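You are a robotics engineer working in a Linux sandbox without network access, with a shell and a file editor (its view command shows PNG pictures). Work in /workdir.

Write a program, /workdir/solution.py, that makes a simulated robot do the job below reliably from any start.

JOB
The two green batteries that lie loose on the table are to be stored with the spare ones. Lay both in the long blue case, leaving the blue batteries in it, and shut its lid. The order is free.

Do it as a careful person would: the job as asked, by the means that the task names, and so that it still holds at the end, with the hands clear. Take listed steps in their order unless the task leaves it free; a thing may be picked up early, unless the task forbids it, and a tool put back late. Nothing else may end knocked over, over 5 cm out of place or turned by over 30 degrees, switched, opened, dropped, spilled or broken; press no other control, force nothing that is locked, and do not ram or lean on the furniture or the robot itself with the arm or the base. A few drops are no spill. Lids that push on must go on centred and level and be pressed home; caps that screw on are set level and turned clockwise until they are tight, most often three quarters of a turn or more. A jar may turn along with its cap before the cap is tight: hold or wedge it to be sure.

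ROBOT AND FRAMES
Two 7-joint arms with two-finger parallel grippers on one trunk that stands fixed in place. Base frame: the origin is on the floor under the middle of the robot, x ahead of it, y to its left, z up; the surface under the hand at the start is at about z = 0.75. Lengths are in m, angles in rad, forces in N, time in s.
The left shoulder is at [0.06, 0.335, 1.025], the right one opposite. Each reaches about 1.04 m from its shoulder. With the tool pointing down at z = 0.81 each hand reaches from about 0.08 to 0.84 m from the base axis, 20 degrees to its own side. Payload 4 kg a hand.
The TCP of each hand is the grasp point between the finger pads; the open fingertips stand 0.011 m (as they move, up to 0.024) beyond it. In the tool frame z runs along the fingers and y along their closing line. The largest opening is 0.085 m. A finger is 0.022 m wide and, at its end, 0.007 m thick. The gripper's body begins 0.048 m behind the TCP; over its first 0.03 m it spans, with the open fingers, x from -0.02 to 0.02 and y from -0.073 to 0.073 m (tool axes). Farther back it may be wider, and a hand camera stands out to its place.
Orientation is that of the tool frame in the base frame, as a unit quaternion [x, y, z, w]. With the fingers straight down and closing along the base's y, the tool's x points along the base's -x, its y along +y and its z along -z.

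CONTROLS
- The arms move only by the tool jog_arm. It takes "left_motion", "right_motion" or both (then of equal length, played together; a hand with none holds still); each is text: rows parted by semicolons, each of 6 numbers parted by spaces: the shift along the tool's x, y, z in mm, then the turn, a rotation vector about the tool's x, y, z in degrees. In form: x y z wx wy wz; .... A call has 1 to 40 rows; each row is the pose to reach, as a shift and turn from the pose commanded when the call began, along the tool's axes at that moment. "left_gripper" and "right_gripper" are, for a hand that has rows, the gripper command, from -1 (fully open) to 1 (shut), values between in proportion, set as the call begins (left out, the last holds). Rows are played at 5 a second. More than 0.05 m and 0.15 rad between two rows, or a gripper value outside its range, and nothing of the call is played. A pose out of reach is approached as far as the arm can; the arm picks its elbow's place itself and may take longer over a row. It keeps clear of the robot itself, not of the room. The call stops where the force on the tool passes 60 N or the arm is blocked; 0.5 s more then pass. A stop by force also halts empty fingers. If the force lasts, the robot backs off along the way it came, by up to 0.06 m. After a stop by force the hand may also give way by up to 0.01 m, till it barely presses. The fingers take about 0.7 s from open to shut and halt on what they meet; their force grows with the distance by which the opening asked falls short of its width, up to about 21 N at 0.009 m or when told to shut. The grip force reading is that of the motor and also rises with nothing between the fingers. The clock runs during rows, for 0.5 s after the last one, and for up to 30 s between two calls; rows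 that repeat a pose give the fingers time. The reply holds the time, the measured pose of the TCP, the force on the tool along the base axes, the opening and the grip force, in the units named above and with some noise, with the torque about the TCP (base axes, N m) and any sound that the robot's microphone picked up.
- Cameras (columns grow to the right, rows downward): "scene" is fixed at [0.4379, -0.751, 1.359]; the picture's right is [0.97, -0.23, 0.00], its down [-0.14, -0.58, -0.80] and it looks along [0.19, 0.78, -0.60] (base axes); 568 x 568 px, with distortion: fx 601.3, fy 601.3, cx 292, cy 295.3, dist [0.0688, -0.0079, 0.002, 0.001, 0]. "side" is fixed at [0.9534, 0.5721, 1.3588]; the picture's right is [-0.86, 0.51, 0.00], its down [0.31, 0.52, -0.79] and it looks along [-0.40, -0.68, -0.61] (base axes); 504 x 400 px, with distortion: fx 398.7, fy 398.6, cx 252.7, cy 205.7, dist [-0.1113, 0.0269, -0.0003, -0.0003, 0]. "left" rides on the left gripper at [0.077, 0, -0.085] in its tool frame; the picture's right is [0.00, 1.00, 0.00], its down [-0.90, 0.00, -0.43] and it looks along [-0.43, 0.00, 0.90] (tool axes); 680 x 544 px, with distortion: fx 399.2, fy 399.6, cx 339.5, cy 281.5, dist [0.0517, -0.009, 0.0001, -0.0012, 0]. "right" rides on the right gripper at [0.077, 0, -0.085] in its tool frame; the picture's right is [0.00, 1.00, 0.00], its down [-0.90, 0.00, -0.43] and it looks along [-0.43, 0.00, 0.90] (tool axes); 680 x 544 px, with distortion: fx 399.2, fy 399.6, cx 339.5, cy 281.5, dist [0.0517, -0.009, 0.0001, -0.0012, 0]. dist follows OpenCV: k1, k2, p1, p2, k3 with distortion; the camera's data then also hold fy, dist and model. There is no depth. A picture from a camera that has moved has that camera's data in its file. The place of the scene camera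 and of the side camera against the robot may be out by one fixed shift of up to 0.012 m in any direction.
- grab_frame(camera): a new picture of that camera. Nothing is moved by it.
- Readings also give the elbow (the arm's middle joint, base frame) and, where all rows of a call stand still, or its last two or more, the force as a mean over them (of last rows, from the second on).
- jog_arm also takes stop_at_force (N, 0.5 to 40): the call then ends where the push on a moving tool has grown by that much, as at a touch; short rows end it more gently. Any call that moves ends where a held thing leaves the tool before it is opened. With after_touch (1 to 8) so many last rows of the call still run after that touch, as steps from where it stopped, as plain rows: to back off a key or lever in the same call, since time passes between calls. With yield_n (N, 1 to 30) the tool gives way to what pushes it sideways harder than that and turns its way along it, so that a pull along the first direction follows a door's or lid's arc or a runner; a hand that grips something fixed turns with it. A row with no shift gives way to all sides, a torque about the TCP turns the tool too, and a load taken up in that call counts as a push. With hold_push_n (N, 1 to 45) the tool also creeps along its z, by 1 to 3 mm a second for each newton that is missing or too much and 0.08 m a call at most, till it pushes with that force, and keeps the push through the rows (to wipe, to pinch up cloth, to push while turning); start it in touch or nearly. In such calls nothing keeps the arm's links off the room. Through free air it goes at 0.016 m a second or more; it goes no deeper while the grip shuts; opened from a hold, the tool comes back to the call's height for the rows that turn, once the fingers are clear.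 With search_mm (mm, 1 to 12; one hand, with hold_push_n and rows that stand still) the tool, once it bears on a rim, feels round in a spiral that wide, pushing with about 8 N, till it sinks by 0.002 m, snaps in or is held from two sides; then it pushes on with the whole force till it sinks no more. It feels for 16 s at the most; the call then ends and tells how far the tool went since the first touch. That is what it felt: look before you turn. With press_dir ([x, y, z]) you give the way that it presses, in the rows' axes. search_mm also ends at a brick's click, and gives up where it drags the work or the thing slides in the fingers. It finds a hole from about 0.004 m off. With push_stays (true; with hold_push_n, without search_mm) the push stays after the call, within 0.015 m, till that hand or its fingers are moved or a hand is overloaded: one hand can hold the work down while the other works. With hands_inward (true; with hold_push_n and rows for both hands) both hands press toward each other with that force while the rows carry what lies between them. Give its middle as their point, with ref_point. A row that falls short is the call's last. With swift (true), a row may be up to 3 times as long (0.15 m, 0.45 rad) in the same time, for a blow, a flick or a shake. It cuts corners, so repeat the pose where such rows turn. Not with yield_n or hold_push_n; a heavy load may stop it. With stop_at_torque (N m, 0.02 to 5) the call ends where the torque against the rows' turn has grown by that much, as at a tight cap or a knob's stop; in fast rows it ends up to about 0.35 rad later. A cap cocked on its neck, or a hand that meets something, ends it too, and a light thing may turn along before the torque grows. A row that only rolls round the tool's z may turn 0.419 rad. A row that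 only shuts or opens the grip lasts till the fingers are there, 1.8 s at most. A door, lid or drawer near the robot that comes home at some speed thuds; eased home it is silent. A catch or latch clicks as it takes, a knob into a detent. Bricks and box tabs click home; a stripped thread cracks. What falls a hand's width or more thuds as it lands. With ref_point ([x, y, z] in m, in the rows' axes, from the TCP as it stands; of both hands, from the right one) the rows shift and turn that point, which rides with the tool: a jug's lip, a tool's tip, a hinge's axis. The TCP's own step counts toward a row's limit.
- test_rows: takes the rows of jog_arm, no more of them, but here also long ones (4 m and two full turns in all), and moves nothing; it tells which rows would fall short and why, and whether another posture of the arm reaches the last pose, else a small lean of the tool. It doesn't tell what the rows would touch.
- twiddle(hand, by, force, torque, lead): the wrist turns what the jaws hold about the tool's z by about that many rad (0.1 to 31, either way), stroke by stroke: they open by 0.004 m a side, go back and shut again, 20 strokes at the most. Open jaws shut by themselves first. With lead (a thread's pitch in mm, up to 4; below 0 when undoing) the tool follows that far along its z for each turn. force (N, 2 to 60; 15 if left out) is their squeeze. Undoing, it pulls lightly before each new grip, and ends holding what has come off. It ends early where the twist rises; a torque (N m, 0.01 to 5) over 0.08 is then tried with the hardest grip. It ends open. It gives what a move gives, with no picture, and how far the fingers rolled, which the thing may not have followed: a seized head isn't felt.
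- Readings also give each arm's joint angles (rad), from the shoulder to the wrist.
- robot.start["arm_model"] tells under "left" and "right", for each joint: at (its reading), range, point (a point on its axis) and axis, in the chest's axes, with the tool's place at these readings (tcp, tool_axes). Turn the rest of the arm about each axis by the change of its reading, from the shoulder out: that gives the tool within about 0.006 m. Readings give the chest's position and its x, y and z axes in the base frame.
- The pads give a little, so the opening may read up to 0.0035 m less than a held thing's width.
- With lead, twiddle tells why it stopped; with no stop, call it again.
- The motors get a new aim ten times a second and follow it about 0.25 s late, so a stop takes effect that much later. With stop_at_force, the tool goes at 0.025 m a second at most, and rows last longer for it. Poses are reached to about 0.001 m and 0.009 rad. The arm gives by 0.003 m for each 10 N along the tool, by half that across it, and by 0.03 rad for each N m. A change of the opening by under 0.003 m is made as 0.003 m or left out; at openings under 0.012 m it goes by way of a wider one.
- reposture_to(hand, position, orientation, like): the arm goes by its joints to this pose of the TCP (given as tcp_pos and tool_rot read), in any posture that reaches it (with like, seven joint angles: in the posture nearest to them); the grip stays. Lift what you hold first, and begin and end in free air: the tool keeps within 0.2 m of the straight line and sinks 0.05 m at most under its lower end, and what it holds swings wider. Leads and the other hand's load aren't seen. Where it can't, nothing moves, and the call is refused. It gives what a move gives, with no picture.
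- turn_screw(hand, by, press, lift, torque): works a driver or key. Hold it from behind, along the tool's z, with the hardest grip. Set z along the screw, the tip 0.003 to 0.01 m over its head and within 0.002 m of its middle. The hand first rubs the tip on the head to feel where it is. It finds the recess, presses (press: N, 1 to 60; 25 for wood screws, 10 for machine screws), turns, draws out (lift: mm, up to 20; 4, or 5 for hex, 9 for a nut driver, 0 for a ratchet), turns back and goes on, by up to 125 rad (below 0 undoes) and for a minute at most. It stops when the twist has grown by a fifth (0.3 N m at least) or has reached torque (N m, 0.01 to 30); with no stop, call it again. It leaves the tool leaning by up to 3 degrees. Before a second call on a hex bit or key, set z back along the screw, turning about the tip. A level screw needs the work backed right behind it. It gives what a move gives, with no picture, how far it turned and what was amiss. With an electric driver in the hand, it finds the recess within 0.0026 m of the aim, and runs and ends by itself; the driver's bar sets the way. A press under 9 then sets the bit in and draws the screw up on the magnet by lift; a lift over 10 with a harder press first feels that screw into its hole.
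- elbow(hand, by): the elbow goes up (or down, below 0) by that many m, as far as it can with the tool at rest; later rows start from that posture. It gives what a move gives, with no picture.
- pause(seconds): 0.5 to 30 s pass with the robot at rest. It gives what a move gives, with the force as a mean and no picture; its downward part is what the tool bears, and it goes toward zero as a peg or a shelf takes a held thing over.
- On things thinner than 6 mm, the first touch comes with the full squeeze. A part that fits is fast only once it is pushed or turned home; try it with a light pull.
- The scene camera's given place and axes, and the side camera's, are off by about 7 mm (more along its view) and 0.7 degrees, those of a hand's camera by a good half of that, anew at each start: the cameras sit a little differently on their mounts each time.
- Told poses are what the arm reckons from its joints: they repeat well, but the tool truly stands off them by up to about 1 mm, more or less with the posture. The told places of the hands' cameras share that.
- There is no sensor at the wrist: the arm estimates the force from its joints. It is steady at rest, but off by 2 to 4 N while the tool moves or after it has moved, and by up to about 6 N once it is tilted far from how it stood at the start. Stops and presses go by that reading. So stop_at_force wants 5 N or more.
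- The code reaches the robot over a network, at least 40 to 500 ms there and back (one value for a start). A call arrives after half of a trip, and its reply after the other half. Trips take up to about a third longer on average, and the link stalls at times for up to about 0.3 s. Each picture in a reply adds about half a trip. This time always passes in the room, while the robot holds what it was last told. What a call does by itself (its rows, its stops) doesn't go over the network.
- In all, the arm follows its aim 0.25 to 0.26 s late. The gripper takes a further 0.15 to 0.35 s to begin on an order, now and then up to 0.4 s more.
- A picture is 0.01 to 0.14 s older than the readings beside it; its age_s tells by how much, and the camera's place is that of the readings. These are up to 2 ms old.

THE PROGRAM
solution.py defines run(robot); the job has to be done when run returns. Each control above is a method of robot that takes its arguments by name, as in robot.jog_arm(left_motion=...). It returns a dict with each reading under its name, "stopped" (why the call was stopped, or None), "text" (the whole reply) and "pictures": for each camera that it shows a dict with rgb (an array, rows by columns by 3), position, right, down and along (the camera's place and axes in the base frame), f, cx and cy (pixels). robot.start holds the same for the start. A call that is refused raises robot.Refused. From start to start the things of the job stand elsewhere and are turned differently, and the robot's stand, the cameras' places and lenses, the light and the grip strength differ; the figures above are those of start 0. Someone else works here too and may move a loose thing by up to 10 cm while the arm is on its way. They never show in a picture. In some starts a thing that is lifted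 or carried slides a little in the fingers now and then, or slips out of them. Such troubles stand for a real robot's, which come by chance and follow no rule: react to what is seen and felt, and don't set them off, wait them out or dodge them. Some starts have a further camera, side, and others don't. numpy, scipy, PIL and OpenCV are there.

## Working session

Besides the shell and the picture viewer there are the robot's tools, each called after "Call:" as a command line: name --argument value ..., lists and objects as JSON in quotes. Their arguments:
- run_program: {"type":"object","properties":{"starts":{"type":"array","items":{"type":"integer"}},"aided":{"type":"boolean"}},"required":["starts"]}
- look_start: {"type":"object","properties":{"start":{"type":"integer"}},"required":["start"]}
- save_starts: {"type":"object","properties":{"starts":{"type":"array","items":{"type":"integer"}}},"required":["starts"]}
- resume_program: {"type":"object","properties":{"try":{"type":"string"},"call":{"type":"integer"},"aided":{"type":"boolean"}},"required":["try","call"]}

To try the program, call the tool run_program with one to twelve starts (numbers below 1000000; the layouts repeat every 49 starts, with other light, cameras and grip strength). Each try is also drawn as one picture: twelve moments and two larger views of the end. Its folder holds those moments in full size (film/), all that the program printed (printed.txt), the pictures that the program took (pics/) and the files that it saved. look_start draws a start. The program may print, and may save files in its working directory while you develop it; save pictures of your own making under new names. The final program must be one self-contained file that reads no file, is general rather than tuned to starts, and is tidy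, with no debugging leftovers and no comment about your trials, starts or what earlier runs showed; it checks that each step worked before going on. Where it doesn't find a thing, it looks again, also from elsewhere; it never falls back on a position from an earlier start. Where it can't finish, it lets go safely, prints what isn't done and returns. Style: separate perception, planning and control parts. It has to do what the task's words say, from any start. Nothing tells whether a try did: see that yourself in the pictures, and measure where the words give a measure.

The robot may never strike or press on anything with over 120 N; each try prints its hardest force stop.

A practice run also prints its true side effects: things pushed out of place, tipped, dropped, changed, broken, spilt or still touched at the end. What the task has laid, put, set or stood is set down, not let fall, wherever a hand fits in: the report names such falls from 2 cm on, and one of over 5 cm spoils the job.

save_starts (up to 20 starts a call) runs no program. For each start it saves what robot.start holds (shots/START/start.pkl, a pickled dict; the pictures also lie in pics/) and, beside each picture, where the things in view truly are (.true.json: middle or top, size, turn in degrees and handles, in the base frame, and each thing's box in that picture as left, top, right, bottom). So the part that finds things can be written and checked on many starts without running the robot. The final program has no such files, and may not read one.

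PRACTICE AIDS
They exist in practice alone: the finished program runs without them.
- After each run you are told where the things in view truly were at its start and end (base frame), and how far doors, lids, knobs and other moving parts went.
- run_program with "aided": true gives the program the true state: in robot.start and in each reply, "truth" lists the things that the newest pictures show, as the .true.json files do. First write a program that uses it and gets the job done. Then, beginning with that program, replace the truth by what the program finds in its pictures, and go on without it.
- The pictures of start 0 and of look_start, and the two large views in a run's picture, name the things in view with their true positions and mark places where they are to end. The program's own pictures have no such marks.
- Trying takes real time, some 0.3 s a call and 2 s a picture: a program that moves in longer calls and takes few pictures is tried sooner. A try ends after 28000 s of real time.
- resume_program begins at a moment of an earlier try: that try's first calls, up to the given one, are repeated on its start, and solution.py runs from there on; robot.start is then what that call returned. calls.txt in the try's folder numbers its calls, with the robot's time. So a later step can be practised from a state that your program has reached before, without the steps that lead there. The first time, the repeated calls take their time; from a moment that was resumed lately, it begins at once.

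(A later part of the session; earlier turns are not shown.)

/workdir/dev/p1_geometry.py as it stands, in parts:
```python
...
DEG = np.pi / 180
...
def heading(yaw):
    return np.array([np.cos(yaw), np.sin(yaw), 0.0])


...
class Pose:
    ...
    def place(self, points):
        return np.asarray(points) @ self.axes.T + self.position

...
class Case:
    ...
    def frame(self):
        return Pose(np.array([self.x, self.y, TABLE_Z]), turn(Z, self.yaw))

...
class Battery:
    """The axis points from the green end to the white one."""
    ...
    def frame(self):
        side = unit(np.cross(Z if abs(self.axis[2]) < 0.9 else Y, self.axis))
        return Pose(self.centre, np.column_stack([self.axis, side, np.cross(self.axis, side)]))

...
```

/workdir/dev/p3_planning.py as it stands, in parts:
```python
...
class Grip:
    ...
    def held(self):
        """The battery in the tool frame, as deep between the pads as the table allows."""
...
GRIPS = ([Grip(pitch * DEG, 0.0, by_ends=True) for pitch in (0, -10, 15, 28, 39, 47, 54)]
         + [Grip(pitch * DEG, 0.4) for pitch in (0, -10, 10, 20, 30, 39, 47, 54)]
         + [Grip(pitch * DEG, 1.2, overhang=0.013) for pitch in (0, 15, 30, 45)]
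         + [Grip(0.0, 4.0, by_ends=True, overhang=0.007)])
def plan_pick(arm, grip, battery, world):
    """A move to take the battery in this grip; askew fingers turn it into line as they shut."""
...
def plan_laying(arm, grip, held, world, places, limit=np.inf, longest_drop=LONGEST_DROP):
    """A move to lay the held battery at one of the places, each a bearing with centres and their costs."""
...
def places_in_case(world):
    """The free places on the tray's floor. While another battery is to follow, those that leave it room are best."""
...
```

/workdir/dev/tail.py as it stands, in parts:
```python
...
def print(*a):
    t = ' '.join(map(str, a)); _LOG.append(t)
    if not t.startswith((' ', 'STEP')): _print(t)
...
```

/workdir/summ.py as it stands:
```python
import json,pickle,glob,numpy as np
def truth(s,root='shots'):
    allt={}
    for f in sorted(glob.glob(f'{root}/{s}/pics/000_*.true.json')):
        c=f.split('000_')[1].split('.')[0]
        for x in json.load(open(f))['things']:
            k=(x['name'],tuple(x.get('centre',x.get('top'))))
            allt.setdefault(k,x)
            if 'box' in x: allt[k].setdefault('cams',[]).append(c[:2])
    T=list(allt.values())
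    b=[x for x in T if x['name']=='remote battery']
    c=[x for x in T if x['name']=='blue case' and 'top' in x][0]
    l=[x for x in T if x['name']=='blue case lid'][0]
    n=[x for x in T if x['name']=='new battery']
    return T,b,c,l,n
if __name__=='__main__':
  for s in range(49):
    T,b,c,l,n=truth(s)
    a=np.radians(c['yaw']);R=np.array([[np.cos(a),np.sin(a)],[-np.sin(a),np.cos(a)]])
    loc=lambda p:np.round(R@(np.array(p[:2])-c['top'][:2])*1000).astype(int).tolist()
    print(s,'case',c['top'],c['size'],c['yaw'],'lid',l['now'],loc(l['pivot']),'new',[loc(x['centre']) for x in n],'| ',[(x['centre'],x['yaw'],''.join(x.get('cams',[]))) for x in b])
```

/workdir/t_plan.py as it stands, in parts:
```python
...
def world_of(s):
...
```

```bash
cd /workdir && cat dev/p5_job.py
```

```text
# ======================================================================================
# The job
# ======================================================================================

BATTERIES = 2
MOST_STEPS, MOST_SEARCHES, MOST_WIDENINGS, MOST_PRESSES = 60, 2, 2, 3
MOST_LOW_CARRIES, MOST_LAYINGS = 2, 4
SEARCH_SPOTS = [(0.72, -0.2), (0.72, 0.2), (0.9, 0.0), (0.5, 0.0),
                (0.88, -0.35), (0.88, 0.35), (0.55, -0.4), (0.55, 0.4)]


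class Job:
    def __init__(self, robot):
        self.robot = robot
        self.hands = {name: Hand(robot, name) for name in ("left", "right")}
        self.world = World(TableMap())
        self.watch = None
        self.located = self.inspected = self.latched = self.finished = False
        self.vain_searches = self.widenings = self.presses = self.new_plans = 0

    def run(self):
        try:
            views = {name: self.hands[name].view(picture) if name in self.hands else View(picture)
                     for name, picture in self.robot.start["pictures"].items()}
            self.spot_case(views)
            self.spot_batteries(views)
            for _ in range(MOST_STEPS):
                try:
                    self.step()
                except (Fault, self.robot.Refused) as fault:
                    print(f"Looking again, as {fault}.")
                    self.inspected = False
                if self.finished or self.vain_searches > MOST_SEARCHES:
                    break
        finally:
            self.withdraw()
            self.report()

    def step(self):
        """Take the next step that the state of things calls for."""
        world = self.world
        if world.case is None:
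            self.search(self.spot_case)
        elif self.carrier:
            self.lay_down(self.carrier)
        elif not self.inspected:
            self.inspect_case()
        elif len(world.stored) < BATTERIES and world.loose:
            self.fetch(world.loose[0])
        elif len(world.stored) < BATTERIES and self.vain_searches < MOST_SEARCHES:
            self.search(self.spot_batteries)
        elif not self.shut and self.presses < MOST_PRESSES:
            self.shut_lid()
        else:
            self.finished = True

    @property
    def shut(self):
        """Whether the catch was heard to take and the lid is seen to be down."""
        return self.latched and self.world.case is not None and self.world.case.lid < 15 * DEG

    @property
    def carrier(self):
        return next((hand for hand in self.hands.values() if hand.load), None)

    @property
    def arms(self):
        """The arms that may move: while a battery is held, only the arm that holds it."""
        return [hand.arm for hand in self.hands.values() if self.carrier in (None, hand)]

    def use(self, arm):
        """The hand of this arm, once the other one is out of its way."""
        for hand in self.hands.values():
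            if hand.arm is not arm:
                hand.park()
        return self.hands[arm.name]

    # ---- keeping track of things

    def fixed_view(self, camera):
        return View(self.robot.grab_frame(camera=camera)["pictures"][camera])

    def view_from(self, move):
        hand = self.use(move.arm)
        hand.travel(move, FULL_OPENING)
        return hand.look()

    def spot_case(self, views):
        """Find the case roughly, in pictures from afar."""
        case = self.world.case = find_case(list(views.values()), 0.0 if self.presses else LID_UPRIGHT)
        self.watch = CaseWatch(views["scene"], case) if case is not None and "scene" in views else None
        self.located = self.inspected = False
        return case is not None

    def spot_batteries(self, views):
        """Find the loose batteries roughly, in pictures from afar."""
        world = self.world
        for view in views.values():
            world.table.add(view)
        sightings = [(battery, match / np.linalg.norm(battery.centre - view.camera.position))
                     for view in views.values() for battery, match in find_batteries(view, world.case)
                     if lies_in_the_open(view, battery)
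                     and (world.case is None or not world.case.covers(battery.centre))]
        world.loose = [battery for battery, _ in distinct(sightings, 0.06)]
        return bool(world.loose)

    def search(self, spot):
        """Look over the table again, with the fixed cameras and then from one place after another."""
        for hand in self.hands.values():
            hand.park()
        if spot({name: self.fixed_view(name) for name in self.robot.start["pictures"] if name not in self.hands}):
            return
        for place in SEARCH_SPOTS:
            move = plan_view(self.arms, np.r_[place, TABLE_Z], TABLE_Z + 0.3)
            if move and spot({move.arm.name: self.view_from(move)}):
                return
        self.vain_searches += 1
        self.inspected = False

    def check_case_stands(self):
        """Make sure that nobody has moved the case, before a hand goes low beside it."""
        if self.watch is not None and self.watch.sees_a_move(self.fixed_view("scene"), self.world.case.lid):
            self.world.case = None
            raise Fault("the case seems to have been moved")

    def note_case(self, view, free_lid=False):
        """Measure the case anew in a close picture; the change of its pose."""
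        before = self.world.case
        self.world.case = track_case(view, before, free_lid)
        if self.world.case is None:
            raise Fault("the case is not where it was")
        self.located = True
        return self.world.case.frame @ before.frame.inverse()

    def note_batteries(self, view, over_case):
        """Take over what a close picture shows of loose batteries; those that it shows, if wanted over the case too."""
        world = self.world
        world.table.add(view)
        seen = []
        for battery, _ in find_batteries(view, world.case):
            if not world.case.covers(battery.centre):
                seen.append(battery)
            elif over_case:
                seen.append(as_it_rests(view, battery, world.case, world.spares))
        loose = [battery for battery in seen if not world.in_tray(battery)]
        world.loose = loose + [old for old in world.loose
                               if view.sample(view.wood, old.stretch(0.005, GREEN_LENGTH, 4, 0.003)).mean() < 0.7
                               and all(np.linalg.norm(old.centre - new.centre) > 0.05 for new in seen)]
        return seen

    def note_load(self, hand):
        """Make sure that the battery is still held, and see how it lies in the fingers; the picture."""
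        if not hand.holds(hand.load.transfer.grip):
            hand.load = None
            raise Fault("the battery has slipped out of the fingers")
        view = hand.look()
        hand.load.battery = find_held(view, hand.pose, hand.load.battery)
        return view

    def inspect_case(self):
        """Look into the case from close by: where it stands, how far it is open and what lies in it."""
        world = self.world
        before = world.case.frame
        move = plan_view(self.arms, before.position, case=world.case)
        if move is None:
            raise Fault("no hand can look into the case")
        view = self.view_from(move)
        self.note_case(view, free_lid=True)
        self.inspected = before.gap(world.case.frame)[0] < 0.03
        if self.inspected and world.case.lid > 60 * DEG:
            world.spares = find_spares(view, world.case) or world.spares
            world.stored = [battery.carried_by(world.case.frame.inverse())
                            for battery in self.note_batteries(view, over_case=True) if world.in_tray(battery)]

    # ---- moving things

    def corrected(self, move, change):
        """The move after a change of its target, or None for a new plan; each new plan in a row allows more."""
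        move = move.carried_by(change, 0.005 + 0.002 * self.new_plans)
        self.new_plans += move is None
        return move

    def home_in(self, move, measure, opening=None, low_way=None):
        """Go to just above the goal of a move and follow the changes measured on the way; None for a new plan."""
        hand = self.use(move.arm)
        if low_way:
            hand.thread(low_way)
        else:
            hand.travel(move, opening)
            move = self.corrected(move, measure(move))
            if move is None:
                return None
            hand.follow(move.path[:1])
            hand.thread(move.path[1:2])
        hand.way_back = move.path[:1]
        move = self.corrected(move, measure(move))
        if move is not None:
            self.new_plans = 0
        return move

    def fetch(self, battery):
        """Take a loose battery up, or first open the lid wider if the way into the case is narrow."""
        world = self.world
        self.check_case_stands()
        can_widen = world.case.lid < LID_WIDE - 6 * DEG and self.widenings < MOST_WIDENINGS
        transfer = plan_transfer(self.arms, world, battery, EASY_LAYING_COST if can_widen else np.inf)
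        if transfer is not None:
            self.take_up(battery, transfer)
        elif can_widen:
            self.widen_lid()
        else:
            world.loose.remove(battery)
            raise Fault("no hand can bring that battery into the case")

    def take_up(self, battery, transfer):
        """Take a battery up, unless a closer look calls for a new plan."""
        world, hand, grip = self.world, self.hands[transfer.pick.arm.name], transfer.grip
        confirmed = []

        def measure(move):
            nonlocal battery
            before = battery
            confirmed.extend(self.note_batteries(hand.look(), world.case.covers(before.centre)))
            world.loose.sort(key=lambda other: np.linalg.norm(other.centre - before.centre))
            if not world.loose or world.loose[0] not in confirmed:
                world.loose = [other for other in world.loose if other is not before]
                raise Fault("the battery is not where it was")
            battery = world.loose[0]
            return battery.change_from(before)

        move = self.home_in(transfer.pick, measure, transfer.pick.opening)
        if move is None:
            return
        if hand.touch_down(move) > 0.004:
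            raise Fault("the fingers met something on their way down")
        hand.grip(0.0)
        if not hand.holds(grip):
            hand.grip(move.opening)
            raise Fault("the fingers did not close on the battery")
        world.loose.remove(battery)
        hand.load = Load(replace(transfer, pick=move), grip.held().pointing(battery.axis @ hand.pose.axes))

    def choose_laying(self, hand):
        """A move to lay the held battery down, and whether it leads into the case rather than onto the table."""
        world, load = self.world, hand.load
        plan = partial(plan_laying, hand.arm, load.transfer.grip, load.battery, world)
        if load.transfer.laying_limit > 0:
            move = plan(places_in_case(world), load.transfer.laying_limit) if load.tries <= MOST_LAYINGS else None
            if move is not None:
                return move, True
            world.failed_grips.add((hand.arm, load.transfer.grip))
        return plan(places_on_table(world)) or plan(places_on_table(world), longest_drop=BATTERY_LENGTH), False

    def choose_low_way(self, hand, move):
        """A low way that the arm can follow, if need be by swinging its elbow; None to go over the lid instead."""
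        if not self.located or hand.load.tries > MOST_LOW_CARRIES:
            return None
        ways = sorted(plan_low_ways(move, hand.commanded, hand.load.battery.surface_points(), self.world),
                      key=lambda way: hand.arm.margin(hand.joints, subdivide([hand.commanded, *way], 0.05, 0.3)) < 0)
        onward = move.path[::-1] + [hand.arm.raised(move.path[0], TRANSIT_Z)]
        return next((way for way in ways if hand.can_follow(way + onward)), None)

    def lay_down(self, hand):
        """Lay the held battery in the case, or else on a bare place of the table."""
        load = hand.load
        load.tries += 1
        hand.back_out(keep=1)
        self.note_load(hand)
        move, into_case = self.choose_laying(hand)
        if move is None:
            self.put_back(hand)
            raise Fault("there is no place to lay the battery")

        def measure(move):
            before = load.battery
            view = self.note_load(hand)
            x, y, z = move.path[-1].axes @ (before.centre - load.battery.centre)
            slide = Pose(np.array([x, y, max(z, 0.0)]))
            return slide @ self.note_case(view) if into_case else slide

        low_way = self.choose_low_way(hand, move)
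        self.check_case_stands()
        move = self.home_in(move, measure, low_way=low_way)
        if move is None:
            return
        if hand.touch_down(move) > min(0.002 + 0.005 * load.tries, LONGEST_DROP):
            raise Fault("the battery was stopped on its way down")
        hand.release(move.opening)
        if into_case:
            self.inspected = False
        else:
            self.world.loose.insert(0, load.battery.carried_by(move.path[-1]))
        hand.back_out()

    def put_back(self, hand):
        """Set the held battery down where it was taken up."""
        pick = hand.load.transfer.pick
        hand.travel(pick)
        hand.thread(pick.path[1:2])
        hand.touch_down(pick)
        hand.release(pick.opening)
        hand.back_out()

    def reach_lid(self, angle):
        """Bring shut fingers next to the lid; the hand, and the arc by which it pushes the lid to this angle."""
        for _ in range(4):
            move = plan_push(self.arms, self.world, angle)
            if move is None:
                break
            hand = self.hands[move.arm.name]
            move = self.home_in(move, lambda _: self.note_case(hand.look()), 0.0)
            if move is not None:
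                self.inspected = False
                hand.touch_down(move)
                hand.way_back = move.path[::-1]
                return hand, lid_arc(self.world.case, move.path[-1], angle)
        raise Fault("no hand can reach the lid")

    def widen_lid(self):
        self.widenings += 1
        hand, arc = self.reach_lid(LID_WIDE)
        hand.jog(arc, step=0.004, stop_at_force=10)
        hand.back_out()

    def shut_lid(self):
        """Push the lid down and press it, harder at each try, till its catch clicks."""
        hand, arc = self.reach_lid(0.0)
        hand.way_back, hand.clicked = [], False
        hand.jog(arc[:-1], step=0.005, stop_at_force=10)
        hand.jog([arc[-1].shifted(-(0.004 + 0.003 * self.presses) * Z)], step=0.0015,
                 stop_at_force=12 + 8 * self.presses)
        self.latched = self.latched or hand.clicked
        self.presses += 1
        hand.rise(HOVER_Z)

    def withdraw(self):
        """Let go of what is held, and take both hands away."""
        for hand in sorted(self.hands.values(), key=lambda hand: hand.load is None):
            with suppress(Fault, self.robot.Refused):
                if hand.load:
                    self.put_back(hand)
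                hand.park()

    def report(self):
        missing = BATTERIES - len(self.world.stored)
        if missing > 0:
            print(f"Not done: {missing} of the green batteries could not be seen to lie in the case.")
        if not self.shut:
            print("Not done: the lid could not be heard and seen to be shut.")
        if self.shut and missing <= 0:
            print("Done: both green batteries lie in the case and its lid is shut.")


def run(robot):
    Job(robot).run()
```

```bash
cd /workdir && cat t_plan.py; cat chk.sh; cat build.sh; cat ed.py
```

```text
import sys,pickle,time,numpy as np
src=''.join(open(f'dev/{f}.py').read() for f in('p1_geometry','p2_perception','p3_planning'))
exec(src)
from summ import truth
def world_of(s):
    d=pickle.load(open(f'shots/{s}/start.pkl','rb'));T,b,c,l,n=truth(s)
    arms=[Arm(d,h) for h in('left','right')]
    tm=TableMap()
    for k,p in d['pictures'].items():
        if k!='side': tm.add(View(p))
    w=World(tm,Case(*c["top"][:2],c["yaw"]*DEG,LID_UPRIGHT),[Box.spanning((-0.094,-0.03,0.004),(-0.030,0.023,0.018))],[],[Battery(np.array(x['centre']),heading(x['yaw']*DEG)) for x in b])
    near=w.case.covers(tm.cells,0.12)&~w.case.covers(tm.cells,0.01)
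    tm.bare|=near.astype(np.uint8); tm.add(View(d['pictures']['scene']))
    return arms,w
def desc(m):
    g=m.path[-1]
    return f"{m.arm.name[0]} c{m.cost:.1f} t{np.degrees(np.arccos(-g.axes[2,2])):.0f}"
def sim(arms,w):
    out=[];ok=True;st=dict(carries=0,low=0,end=0,relay=0,opened=0,cpu=0,length=0,turn=0)
    for it in range(5):
        if not w.loose: break
        b=w.loose[0];t0=time.time();tr=plan_transfer(arms,w,b,EASY_LAYING_COST if w.case.lid<87*DEG else np.inf)
        if tr is None:
            if w.case.lid<87*DEG:
                p=plan_push(arms,w,LID_WIDE);out.append('OPEN '+(desc(p) if p else 'NONE'));st['opened']+=1
                if p: w.case.lid=92*DEG
            tr=plan_transfer(arms,w,b)
        if tr is None: out.append('NO TRANSFER');ok=False;break
        w.loose.remove(b);held=tr.grip.held();arm=tr.pick.arm
        lay=plan_laying(arm,tr.grip,held,w,places_in_case(w),tr.laying_limit); direct=lay is not None
        lay=lay or plan_laying(arm,tr.grip,held,w,places_on_table(w))
        if lay is None: out.append('NO LAY');ok=False;break
        q=arm.solve(tr.pick.path[1],tr.pick.posture);t1=time.time()
        way=None;nw=0
        for cand in plan_low_ways(lay,tr.pick.path[1],held.surface_points(),w):
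            nw+=1
            if arm.margin(q,subdivide([tr.pick.path[1]]+cand+lay.path[::-1],0.05,0.3))>-0.02: way=cand;break
        dt=time.time()-t1
        st['carries']+=1;st['low']+=way is not None;st['end']+=tr.grip.by_ends;st['relay']+=not direct;st['cpu']+=dt
        txt=f'HIGH{nw}'
        if way:
            P=[tr.pick.path[1]]+way;L=np.sum([a.gap(c) for a,c in zip(P,P[1:])],axis=0);txt=f'low{nw} {L[0]:.2f}m {L[1]/DEG:.0f}d';st['length']+=L[0];st['turn']+=L[1]
        nb=held.carried_by(lay.path[-1]);loc=nb.carried_by(w.case.frame.inverse())
        drop=(nb.centre[2]-TABLE_Z-0.007-0.004*direct)*1000
        out.append(f"{'E' if tr.grip.by_ends else 'S'}{tr.grip.pitch/DEG:.0f}{'+' if tr.grip.overhang else ''} [{desc(tr.pick)}] {'' if direct else 'RELAY'}[{desc(lay)}] {np.round(loc.centre[:2]*1000).astype(int)} y{np.degrees(bearing(loc.axis))%180:.0f} d{drop:.0f} {txt} {dt:.1f}s")
        if direct: w.stored.append(Battery(np.r_[loc.centre[:2],0.011],heading(bearing(loc.axis))))
        else: w.loose.insert(0,Battery(np.r_[nb.centre[:2],0.757],heading(bearing(nb.axis))))
    p=plan_push(arms,w,0);out.append('push '+(desc(p) if p else 'NONE'))
    return ok and not w.loose and p is not None,out,st
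def one(s):
    arms,w=world_of(s%49)
    if s>=49: w.loose.reverse()
    return (s,)+sim(arms,w)
if __name__=='__main__':
    from multiprocessing import Pool
    from collections import Counter
    for a in sys.argv[3:]: exec(a)
    tot=Counter()
    with Pool() as pool:
        for s,ok,out,st in pool.imap(one,eval(sys.argv[1])):
            tot.update(st)
            if sys.argv[2]=='all' or not ok or (sys.argv[2]=='high' and 'HIGH' in ''.join(out)): print(s,'OK' if ok else 'FAIL',' | '.join(out),flush=True)
    print(dict(tot))
#!/bin/bash
for d in runs/$1*; do echo "$d high $(grep -c HIGHCARRY $d/log.txt) low $(grep -c ' LOW' $d/log.txt) tests $(grep -c test_rows $d/log.txt) $(grep ' cpu' $d/log.txt | cut -c1-9) $(grep -h -E 'Looking|Not done|Trace|REFUSED' $d/log.txt | cut -c1-110 | tr '\n' '|')"; done
#!/bin/bash
cd /workdir
cat dev/p1_geometry.py dev/p2_perception.py dev/p3_planning.py dev/p4_control.py dev/p5_job.py > dev/full.py
if [ "$1" = final ]; then cp dev/full.py solution.py; else cat dev/full.py dev/tail.py > solution.py; fi
python -c "import solution" && wc -l solution.py
def sub(path, old, new, count=1):
    path='/workdir/dev/'+path
    s=open(path).read()
    assert s.count(old)>=1, (path, old)
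    open(path,'w').write(s.replace(old,new,count))
def between(path, a, b, new):
    path='/workdir/dev/'+path
    s=open(path).read(); i=s.index(a); j=s.index(b,i) if b else len(s)
    open(path,'w').write(s[:i]+new+s[j:])
G,Q,P,C,J='p1_geometry.py','p2_perception.py','p3_planning.py','p4_control.py','p5_job.py'
```

```bash
cd /workdir && cat dev/p4_control.py && time python t_plan.py "[62,13]" all
```

```text
# ======================================================================================
# Control
# ======================================================================================

class Fault(Exception):
    """A step did not work as planned."""


@dataclass
class Load:
    """A battery between the fingers, in the tool frame."""
    transfer: Transfer
    battery: Battery
    tries: int = 0


class Hand:
    """One arm with its gripper and camera. It leaves a low place only by the way it came."""

    def __init__(self, robot, name):
        self.robot, self.name, self.arm = robot, name, Arm(robot.start, name)
        self.mount_error, self.mount_quality = find_mount_error(robot.start["pictures"][name])
        self.parked = self.clicked = False
        self.way_back = []
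        self.load = None
        self._read(robot.start)
        self.commanded = self.pose

    def _read(self, reply):
        self.pose = Pose(np.array(reply[f"{self.name}_tcp_pos"]),
                         Rotation.from_quat(reply[f"{self.name}_tool_rot"]).as_matrix())
        self.joints = np.array(reply[f"{self.name}_joint angles"])
        self.width = reply[f"{self.name}_grip_width"]
        self.stopped = reply.get("stopped")
        self.clicked = self.clicked or "click" in str(reply.get("heard"))

    def _settle(self, reply, goal):
        """Take in the reply to a move; whether the move ran to its end."""
        self._read(reply)
        self.parked = False
        complete = not self.stopped and not any("out of reach" in key for key in reply)
        self.commanded = goal if complete else self.pose
        return complete

    def _motion(self, poses):
        """The rows that lead through these poses; their rotation vectors grow on past half a turn."""
        rows, vector = [], np.zeros(3)
        for pose in poses:
            change = self.commanded.inverse() @ pose
            before, vector = vector, rotation_vector(change.axes)
            if np.linalg.norm(vector - before) > np.pi:
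                vector -= 2 * np.pi * unit(vector)
            rows.append(" ".join(f"{value:.2f}" for value in (*change.position * 1000, *vector / DEG)))
        return {f"{self.name}_motion": "; ".join(rows)}

    def can_follow(self, path):
        """Whether the arm reaches every pose of a path from its present posture."""
        poses = subdivide([self.commanded, *path], 0.12, 0.6)[1:]
        with suppress(self.robot.Refused):
            return not any("fall short" in key for key in self.robot.test_rows(**self._motion(poses)))
        return False

    def jog(self, path, opening=None, step=0.03, stop_at_force=None):
        """Play a path in rows no longer than the step; False if something stopped it."""
        poses = subdivide([self.commanded, *path], step)[1:]
        options = {} if stop_at_force is None else {"stop_at_force": stop_at_force}
        if opening is not None and self.load is None:
            options[f"{self.name}_gripper"] = float(np.clip(1 - 2 * opening / FULL_OPENING, -1, 1))
        for first in range(0, len(poses), 40):
            batch = poses[first:first + 40]
            if not self._settle(self.robot.jog_arm(**self._motion(batch), **options), batch[-1]):
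                return False
        return True

    def follow(self, path, opening=None, step=0.03):
        """Play a path through free air."""
        if not self.jog(path, opening, step):
            raise Fault(f"the {self.name} hand was stopped on its way")

    def thread(self, path):
        """Play a low path between things, and keep each leg of it as a part of the way back."""
        for pose in path:
            self.way_back.insert(0, self.commanded)
            self.follow([pose], step=0.02)

    def touch_down(self, move):
        """Go slowly from just above a move's goal to the goal, or to a touch; how far short the hand stays."""
        self.way_back = move.path[1::-1]
        self.jog(move.path[1:], step=0.003, stop_at_force=8)
        return self.pose.gap(move.path[-1])[0]

    def back_out(self, keep=0):
        """Go along the way back, short of so many of its last poses."""
        while len(self.way_back) > keep:
            self.follow(self.way_back[:1], step=0.015)
            del self.way_back[0]

    def grip(self, opening):
        self.jog([self.commanded], opening)

    def release(self, opening):
        self.load = None
        self.grip(opening)

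    def holds(self, grip):
        return grip.width - 0.005 < self.width < grip.width + 0.008

    def swing(self, pose, posture):
        """Go by the joints into a posture near the given one; if the robot refuses, lead the tool along that way."""
        try:
            reply = self.robot.reposture_to(hand=self.name, position=pose.position.tolist(), like=posture.tolist(),
                                            orientation=Rotation.from_matrix(pose.axes).as_quat().tolist())
        except self.robot.Refused:
            way = [self.arm.forward(joints)[0] for joints in np.linspace(self.joints, posture, 12)[1:-1]]
            self.follow([self.arm.raised(station, TRANSIT_Z) for station in way] + [pose])
        else:
            if not self._settle(reply, pose):
                raise Fault(f"the {self.name} hand was stopped in its swing")

    def rise(self, z):
        """Go up to this height, or as near to it as the joints allow."""
        self.back_out()
        if self.commanded.position[2] < z - 0.002:
            if not self.jog([self.arm.raised(self.commanded, z)]) and self.stopped:
                raise Fault(f"the {self.name} hand was stopped on its way up")

    def travel(self, move, opening=None):
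        """Go over everything on the table to the start of a move."""
        start = move.path[0]
        self.rise(HOVER_Z)
        if np.abs(move.posture - self.joints).max() > 0.5:
            self.rise(TRANSIT_Z)
            self.swing(self.arm.raised(start, TRANSIT_Z), move.posture)
        self.follow([start], opening)

    def park(self):
        """Wait beside the trunk with open fingers, out of the way of the other arm and the cameras."""
        if not self.parked and self.load is None:
            self.travel(plan_parking(self.arm), FULL_OPENING)
            self.parked = True

    def view(self, picture):
        view = View(picture, self.mount_error)
        view.disregard([self.pose.place(box.surface_points()) for box in finger_boxes(self.width)])
        return view

    def look(self):
        picture = self.robot.grab_frame(camera=self.name)["pictures"][self.name]
        if self.width > FULL_OPENING - 0.001 and self.mount_quality < 0.8:
            error, quality = find_mount_error(picture)
            if quality > self.mount_quality:
                self.mount_error, self.mount_quality = error, quality
        return self.view(picture)
62 FAIL E39 [l c0.9 t39] [l c1.0 t0] [ 44 -20] y180 d1 HIGH4 0.2s | E39 [r c0.7 t39] RELAY[r c1.1 t10] [-220 -122] y73 d0 low1 0.15m 92d 0.1s | E15 [r c0.1 t15] RELAY[r c1.1 t10] [-220 -122] y73 d0 low1 0.01m 25d 0.1s | E15 [r c0.1 t15] RELAY[r c1.1 t10] [-220 -122] y73 d0 low1 0.01m 25d 0.1s | E15 [r c0.1 t15] RELAY[r c1.1 t10] [-220 -122] y73 d0 low1 0.01m 25d 0.1s | push l c0.0 t0
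13 OK E54 [l c2.1 t54] [l c1.2 t0] [ 32 -20] y180 d1 low2 0.34m 222d 0.2s | E39 [l c0.9 t39] [l c1.8 t10] [20  4] y15 d0 low1 0.25m 69d 0.1s | push l c0.0 t0
{'carries': 7, 'low': 6, 'end': 7, 'relay': 4, 'opened': 0, 'cpu': 0.7981691360473633, 'length': np.float64(0.7799136337763646), 'turn': np.float64(7.99669092709648)}
real	0m40.351s
user	0m43.868s
sys	0m0.279s
```

```bash
cd /workdir && cat dev/p1_geometry.py; cat dev/tail.py
```

```text
"""Store the two loose green batteries in the long blue case and shut its lid.

The file has five parts:
  Geometry    frames, and the shapes of the case, a battery and the gripper
  Perception  colour classes and silhouette fits in the pictures
  Planning    arm kinematics, and the choice of views, grasps, places and the push on the lid
  Control     moves of one hand
  The job     the steps in their order, each checked before the next

Lengths are in m, angles in rad and forces in N.
"""
from contextlib import suppress
from dataclasses import dataclass, field, replace
from functools import cache, partial
from itertools import islice, product

import cv2
import numpy as np
from scipy.ndimage import map_coordinates
from scipy.spatial.transform import Rotation

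# ======================================================================================
# Geometry
# ======================================================================================

X, Y, Z = np.eye(3)
DEG = np.pi / 180
TABLE_Z = 0.75

BATTERY_LENGTH = 0.050
BATTERY_RADIUS = 0.007
GREEN_LENGTH = 0.033

CASE_HALF_LENGTH = 0.100
CASE_HALF_WIDTH = 0.037
CASE_HEIGHT = 0.020
CASE_WALL = 0.004
HINGE_Y = 0.0375
LID_WIDTH = HINGE_Y + CASE_HALF_WIDTH
LID_THICKNESS = 0.007
LID_UPRIGHT = 80 * DEG

FULL_OPENING = 0.085
FINGER_HALF_WIDTH = 0.011
CAMERA_POSITION = np.array([0.0769, 0.0, -0.0845])
CAMERA_AXES = np.array([[0.0, -0.9028, -0.4301], [1.0, 0.0, 0.0], [0.0, -0.4301, 0.9028]])


def unit(vector):
    return np.asarray(vector, float) / np.linalg.norm(vector)


def heading(yaw):
    return np.array([np.cos(yaw), np.sin(yaw), 0.0])


def turn(axis, angle):
    return cv2.Rodrigues(np.asarray(axis, float) * angle)[0]


def bearing(direction):
    return np.arctan2(direction[1], direction[0])


def rotation_vector(matrix):
    return Rotation.from_matrix(matrix).as_rotvec()


def axes_from(z, towards_x):
    """Axes as columns, with this z and with x as near as can be to the other direction."""
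    z = unit(z)
    x = unit(towards_x - z * (towards_x @ z))
    return np.column_stack([x, np.cross(z, x), z])


@dataclass
class Pose:
    position: np.ndarray
    axes: np.ndarray = field(default_factory=lambda: np.eye(3))

    def __matmul__(self, other):
        return Pose(self.place(other.position), self.axes @ other.axes)

    def inverse(self):
        return Pose(-self.position @ self.axes, self.axes.T)

    def place(self, points):
        return np.asarray(points) @ self.axes.T + self.position

    def local(self, points):
        return (np.asarray(points) - self.position) @ self.axes

    def shifted(self, shift):
        return Pose(self.position + shift, self.axes)

    def at_height(self, z):
        return self.shifted((z - self.position[2]) * Z)

    def towards(self, other, share):
        swing = rotation_vector(self.axes.T @ other.axes)
        return Pose(self.position + share * (other.position - self.position), self.axes @ turn(swing, share))

    def gap(self, other):
        """The distance and the angle between two poses."""
        return (np.linalg.norm(other.position - self.position),
                np.linalg.norm(rotation_vector(self.axes.T @ other.axes)))


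def subdivide(path, step, angle_step=0.1):
    """A path with poses put in between, so that none is farther from the one before than the steps."""
    poses = path[:1]
    for first, last in zip(path, path[1:]):
        distance, angle = first.gap(last)
        count = int(max(distance / step, angle / angle_step)) + 1
        poses += [first.towards(last, (index + 1) / count) for index in range(count)]
    return poses


@dataclass
class Box:
    pose: Pose
    half: np.ndarray

    @classmethod
    def spanning(cls, low, high):
        return cls(Pose(np.add(low, high) / 2), np.abs(np.subtract(high, low)) / 2)

    def distance(self, points):
        """The signed distance of each point from the box."""
        excess = np.abs(self.pose.local(points)) - self.half
        x, y, z = excess[..., 0], excess[..., 1], excess[..., 2]
        outside = np.sqrt(np.maximum(x, 0) ** 2 + np.maximum(y, 0) ** 2 + np.maximum(z, 0) ** 2)
        return outside + np.minimum(np.maximum(np.maximum(x, y), z), 0)

    def surface_points(self, spacing=1.0):
        grid = np.array(list(product(*[np.linspace(-1, 1, int(np.ceil(2 * h / spacing)) + 1) for h in self.half])))
        return self.pose.place(grid[np.abs(grid).max(axis=1) == 1] * self.half)

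    def carried_by(self, pose):
        return Box(pose @ self.pose, self.half)


def rounded_slab(layers):
    """Points of a convex slab over the case's outline, from pairs of a height and an inset."""
    corner = [(-0.006, 0.0), (-0.0018, -0.0018), (0.0, -0.006)]
    return np.array([(sx * (CASE_HALF_LENGTH - inset + dx), sy * (CASE_HALF_WIDTH - inset + dy), z)
                     for (z, inset), (dx, dy), sx, sy in product(layers, corner, (1, -1), (1, -1))])


TRAY_SHAPE = rounded_slab([(0.0, 0.002), (0.003, 0.0), (CASE_HEIGHT, 0.0)])
LID_SHAPE = rounded_slab([(0.0, 0.0), (LID_THICKNESS - 0.002, 0.0), (LID_THICKNESS, 0.002)]) - HINGE_Y * Y
LID_PLATE = Box.spanning((-CASE_HALF_LENGTH, -LID_WIDTH, 0), (CASE_HALF_LENGTH, 0, LID_THICKNESS))
LID_TAB = Box.spanning((-0.016, -LID_WIDTH - 0.004, -0.008), (0.016, -LID_WIDTH, LID_THICKNESS))
RING = np.array([(0.0, np.cos(a), np.sin(a)) for a in np.arange(12) * 30 * DEG])


@dataclass
class Case:
    """The case's frame lies on the table under its middle, with y towards the hinge."""
    x: float
    y: float
    yaw: float
    lid: float

    @property
    def frame(self):
        return Pose(np.array([self.x, self.y, TABLE_Z]), turn(Z, self.yaw))

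    @property
    def lid_frame(self):
        """On the hinge; the lid lies along -y and its outer face looks along z."""
        return self.frame @ Pose(HINGE_Y * Y + CASE_HEIGHT * Z, turn(X, -self.lid))

    def solids(self):
        return [self.frame.place(TRAY_SHAPE), self.lid_frame.place(LID_SHAPE)]

    def walls(self):
        outer = np.array([CASE_HALF_LENGTH, CASE_HALF_WIDTH, CASE_HEIGHT])
        inner_corners = [(-outer[0], outer[1] - CASE_WALL, 0), (outer[0] - CASE_WALL, -outer[1], 0)]
        return [Box.spanning(np.multiply(corner, flip), outer * flip).carried_by(self.frame)
                for corner in inner_corners for flip in ((1, 1, 1), (-1, -1, 1))]

    def lid_boxes(self):
        return [box.carried_by(self.lid_frame) for box in (LID_PLATE, LID_TAB)]

    def covers(self, points, margin=0.0):
        local = np.abs(self.frame.local(points))
        return (local[..., 0] < CASE_HALF_LENGTH + margin) & (local[..., 1] < CASE_HALF_WIDTH + margin)


@dataclass(eq=False)
class Battery:
    """The axis points from the green end to the white one."""
    centre: np.ndarray
    axis: np.ndarray

    @classmethod
    def about_green(cls, middle, axis):
        """The battery whose green part has this middle."""
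        return cls(middle + axis * (BATTERY_LENGTH - GREEN_LENGTH) / 2, axis)

    @property
    def frame(self):
        side = unit(np.cross(Z if abs(self.axis[2]) < 0.9 else Y, self.axis))
        return Pose(self.centre, np.column_stack([self.axis, side, np.cross(self.axis, side)]))

    def carried_by(self, pose):
        return Battery(pose.place(self.centre), pose.axes @ self.axis)

    def pointing(self, direction):
        """The battery turned end for end, if that brings its axis nearer to the direction."""
        return Battery(self.centre, self.axis * np.copysign(1, self.axis @ direction))

    def change_from(self, other):
        """The least shift and turn that bring the other battery here, either end first."""
        return self.pointing(other.axis).frame @ other.frame.inverse()

    def stretch(self, start, end, count=2, radius=BATTERY_RADIUS):
        """Rings of surface points between two distances from the green end."""
        stations = np.linspace(start, end, count) - BATTERY_LENGTH / 2
        return self.frame.place((stations[:, None, None] * X + radius * RING).reshape(-1, 3))

    def surface_points(self):
        return self.stretch(0, BATTERY_LENGTH, 7)

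    def box(self):
        return Box(self.frame, np.array([BATTERY_LENGTH / 2, BATTERY_RADIUS, BATTERY_RADIUS]))


def fingertip(opening):
    """How far the fingertips stand beyond the TCP; they swing on a parallel linkage."""
    return np.sqrt(0.0575 ** 2 - (opening / 2 - 0.0056) ** 2) - 0.033


def finger_boxes(opening):
    """Both fingers in the tool frame, five boxes each: the pad first, then its back and the links."""
    inner, tip = opening / 2, fingertip(opening)

    def link(start, end, half_width, half_thickness):
        start, end = np.r_[0.0, start], np.r_[0.0, end]
        half = np.array([half_width, half_thickness, np.linalg.norm(end - start) / 2 + 0.003])
        return Box(Pose((start + end) / 2, axes_from(end - start, X)), half)

    heel = (inner + 0.028, tip - 0.046)
    knuckle = (0.058 + 0.22 * inner, -0.064 - 0.56 * inner)
    finger = [Box.spanning((-FINGER_HALF_WIDTH, inner, tip - 0.038), (FINGER_HALF_WIDTH, inner + 0.008, tip)),
              Box.spanning((-0.009, inner + 0.008, tip - 0.038), (0.009, inner + 0.0145, tip - 0.006)),
              link((inner + 0.012, tip - 0.044), heel, 0.0135, 0.006),
              link(heel, knuckle, 0.0135, 0.006),
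              link((inner + 0.011, tip - 0.044), (0.013, -0.080), 0.0195, 0.006)]
    return finger + [box.carried_by(Pose(np.zeros(3), turn(Z, np.pi))) for box in finger]


@cache
def gripper_points(opening, shut_to=None):
    """Points on the gripper, its camera and the wrist, in the tool frame; if wanted, also on the pads when shut."""
    fingers = finger_boxes(opening) + ([] if shut_to is None else finger_boxes(shut_to)[::5])
    body = [Box.spanning((-0.020, -0.025, -0.080), (0.020, 0.025, -0.048)),
            Box.spanning((-0.022, -0.043, -0.100), (0.022, 0.043, -0.070)),
            Box.spanning((-0.057, -0.020, -0.122), (-0.028, 0.020, -0.080)),
            Box.spanning((0.038, -0.008, -0.128), (0.062, 0.008, -0.100)),
            Box.spanning((0.060, -0.020, -0.122), (0.108, 0.020, -0.074)),
            Box.spanning((0.038, -0.046, -0.180), (0.085, 0.046, -0.128))]
    wrist = [0.042 * np.roll(RING, -1, axis=1) + z * Z for z in np.arange(-0.095, -0.23, -0.015)]
    return np.vstack([box.surface_points(0.008) for box in fingers] + [box.surface_points(0.012) for box in body]
                     + wrist)


# ---- development logging (not part of the final program)
import pickle as _pk, time as _time, traceback as _tb
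_SH = []
_LOG = []
_print = print
def print(*a):
    t = ' '.join(map(str, a)); _LOG.append(t)
    if not t.startswith((' ', 'STEP')): _print(t)
_PLAIN = run


class _Proxy:
    def __init__(s, robot):
        s.r = robot; s.start = robot.start; s.Refused = robot.Refused; s.n = 0; s.last = robot.start

    def __getattr__(s, name):
        def call(**kw):
            s.n += 1
            try:
                r = getattr(s.r, name)(**kw)
            except Exception as e:
                print(f'  #{s.n} {name} REFUSED {e}'); raise
            if name == 'grab_frame':
                _SH.append((kw['camera'], r['pictures'][kw['camera']], r.get('truth'), s.last.get(kw['camera'] + '_grip_width')))
                t = ' '.join(f"{x['name'][:6]}{x.get('centre', x.get('top'))}y{x.get('yaw', x.get('now'))}" for x in r.get('truth') or [] if x['name'].startswith(('remote battery', 'blue case')) and 'top' not in x and x.get('centre', [0])[0] < 1.05)
                print(f'  #{s.n} shot {len(_SH) - 1} {kw["camera"]} {t}')
            elif name == 'test_rows':
                print(f'  #{s.n} test_rows', r['text'][:200])
            else:
                s.last = r
                h = kw.get('hand') or ('left' if 'left_motion' in kw else 'right')
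                extra = {k: v for k, v in r.items() if not (k.startswith(('left_', 'right_', 'chest')) or 'allow' in k or k in ('t', 'text', 'truth', 'pictures', 'stopped'))}
                print(f"  #{s.n} t{r['t']} {name[:4]} {h[0]} {r[h + '_tcp_pos']} F{r[h + '_force']} w{r[h + '_grip_width']} q{np.round(r[h + '_joint angles'], 1).tolist()} {r['stopped'] or ''} {extra or ''}")
            return r
        return call


def _wrap(name, show):
    f = globals()[name]
    def g(*a, **k):
        t0 = _time.process_time(); r = f(*a, **k); print(f' {name}: {show(r, *a)} ({_time.process_time() - t0:.1f}s)'); return r
    globals()[name] = g


def _mv(m):
    return m and f"{m.arm.name} cost {m.cost:.1f} goal {m.path[-1].position.round(4)} tilt {np.degrees(np.arccos(-m.path[-1].axes[2, 2])):.0f} reach {m.arm.reach(m.path[-1].axes, m.path[-1].position):.3f}"


def _bt(b):
    return f"{b.centre.round(4)} y{bearing(b.axis) / DEG:.0f}"


def _cs(c):
    return c and f"{c.x:.4f} {c.y:.4f} y{c.yaw / DEG:.1f} lid {c.lid / DEG:.1f}"


_wrap('plan_transfer', lambda r, *a: r and f"pitch {r.grip.pitch / DEG:.0f} ends {r.grip.by_ends} over {r.grip.overhang} limit {r.laying_limit:.1f} {_mv(r.pick)}")
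_wrap('plan_push', lambda r, *a: _mv(r))
_wrap('find_batteries', lambda r, *a: [f"{_bt(b)} m{m:.2f}" for b, m in r])
_wrap('find_held', lambda r, v, tool, e: f"{(r.centre * 1000).round(1)} {r.axis.round(2)} world {_bt(r.carried_by(tool))}")
_wrap('find_case', lambda r, *a: _cs(r))
_st = Job.step
def _step(self):
    print(f'STEP stored {len(self.world.stored)} loose {[_bt(b) for b in self.world.loose]} inspected {self.inspected} carrier {self.carrier and self.carrier.name}'); return _st(self)
Job.step = _step
_nc = Job.note_case
def _note_case(self, view, *a, **k):
    r = _nc(self, view, *a, **k); print(' note_case', _cs(self.world.case), f'm{case_match(view, self.world.case, True):.2f}'); return r
Job.note_case = _note_case
_hi = Job.home_in
def _home_in(self, move, *a, **k):
    print(' home_in', _mv(move), 'LOW' if k.get('low_way') else 'HIGHCARRY' if 'low_way' in k else ''); return _hi(self, move, *a, **k)
Job.home_in = _home_in
_sm = CaseWatch.sees_a_move
def _sees(self, view, lid):
    print(f' watch {self._stray(view, lid):.3f} usual {self.usual:.3f}'); return _sm(self, view, lid)
CaseWatch.sees_a_move = _sees


def run(robot):
    try:
        _PLAIN(_Proxy(robot))
    except Exception:
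        print(_tb.format_exc())
    _pk.dump(_SH, open('shots.pkl', 'wb'))
    _pk.dump(robot.start, open('start.pkl', 'wb'))
    print(' cpu', _time.process_time())
    open('log.txt', 'w').write('\n'.join(_LOG) + '\n')
```

```bash
cd /workdir && cat > t_dbg.py <<'EOF'
import sys
sys.argv=['x']
exec(open('t_plan.py').read().split("if __name__")[0])
arms,w=world_of(13)
w.loose.reverse()
w.loose.pop(0)
w.stored.append(Battery(np.array([0.044,-0.020,0.011]),heading(np.pi)))
print(w.case, w.loose)
places=places_in_case(w)
for b in (w.loose[0], Battery(w.case.frame.place([-0.220,-0.122,0.007]), heading(w.case.yaw+73*DEG))):
    w.loose=[b]
    print(b)
    for g in GRIPS:
        for a in arms:
            p=plan_pick(a,g,b,w); l=plan_laying(a,g,g.held(),w,places,6)
            print(a.name[0], 'E' if g.by_ends else 'S', round(g.pitch/DEG), g.overhang, p and round(p.cost,2), l and round(l.cost,2), end=' | ')
        print()
EOF
python t_dbg.py
```

```text
Case(x=0.651, y=0.122, yaw=1.3439035240356338, lid=1.3962634015954636) [Battery(centre=array([ 0.873, -0.134,  0.757]), axis=array([0.08715574, 0.9961947 , 0.        ]))]
Battery(centre=array([ 0.873, -0.134,  0.757]), axis=array([0.08715574, 0.9961947 , 0.        ]))
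l E 0 0.0 None 2.44 | r E 0 0.0 None None | 
l E -10 0.0 None 2.36 | r E -10 0.0 None 5.95 | 
l E 15 0.0 None 2.31 | r E 15 0.0 None 5.45 | 
l E 28 0.0 None 1.95 | r E 28 0.0 0.78 4.97 | 
l E 39 0.0 None 2.77 | r E 39 0.0 0.68 4.94 | 
l E 47 0.0 None 2.92 | r E 47 0.0 0.95 4.98 | 
l E 54 0.0 2.11 2.61 | r E 54 0.0 1.24 5.26 | 
l S 0 0.0 None 2.97 | r S 0 0.0 None 5.18 | 
l S -10 0.0 None 2.11 | r S -10 0.0 None 3.9 | 
l S 10 0.0 None 2.33 | r S 10 0.0 None 4.12 | 
l S 20 0.0 None 2.99 | r S 20 0.0 None 3.85 | 
l S 30 0.0 None 4.87 | r S 30 0.0 None 3.83 | 
l S 39 0.0 None 5.92 | r S 39 0.0 4.31 4.44 | 
l S 47 0.0 None None | r S 47 0.0 4.14 4.36 | 
l S 54 0.0 None None | r S 54 0.0 4.2 None | 
l S 0 0.013 None 4.82 | r S 0 0.013 None 4.58 | 
l S 15 0.013 None 3.27 | r S 15 0.013 None 3.21 | 
l S 30 0.013 None 3.89 | r S 30 0.013 None 3.44 | 
l S 45 0.013 None None | r S 45 0.013 None 3.53 | 
l E 0 0.007 None 3.5 | r E 0 0.007 None None | 
Battery(centre=array([ 0.72038392, -0.11980544,  0.757     ]), axis=array([-0.8660254,  0.5      ,  0.       ]))
l E 0 0.0 None 2.44 | r E 0 0.0 0.4 None | 
l E -10 0.0 None 2.36 | r E -10 0.0 0.14 5.95 | 
l E 15 0.0 None 2.31 | r E 15 0.0 0.1 5.45 | 
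l E 28 0.0 None 1.95 | r E 28 0.0 0.35 4.97 | 
l E 39 0.0 None 2.77 | r E 39 0.0 0.67 4.94 | 
l E 47 0.0 None 2.92 | r E 47 0.0 0.95 4.98 | 
l E 54 0.0 None 2.61 | r E 54 0.0 1.24 5.26 | 
l S 0 0.0 None 2.97 | r S 0 0.0 0.8 5.18 | 
l S -10 0.0 None 2.11 | r S -10 0.0 0.54 3.9 | 
l S 10 0.0 None 2.33 | r S 10 0.0 0.45 4.12 | 
l S 20 0.0 0.87 2.99 | r S 20 0.0 0.58 3.85 | 
l S 30 0.0 0.8 4.87 | r S 30 0.0 0.8 3.83 | 
l S 39 0.0 1.07 5.92 | r S 39 0.0 1.07 4.44 | 
l S 47 0.0 1.35 None | r S 47 0.0 1.35 4.36 | 
l S 54 0.0 1.64 None | r S 54 0.0 1.64 None | 
l S 0 0.013 None 4.82 | r S 0 0.013 1.43 4.58 | 
l S 15 0.013 1.88 3.27 | r S 15 0.013 1.3 3.21 | 
l S 30 0.013 1.6 3.89 | r S 30 0.013 1.6 3.44 | 
l S 45 0.013 2.08 None | r S 45 0.013 2.08 3.53 | 
l E 0 0.007 None 3.5 | r E 0 0.007 4.29 None | 
```

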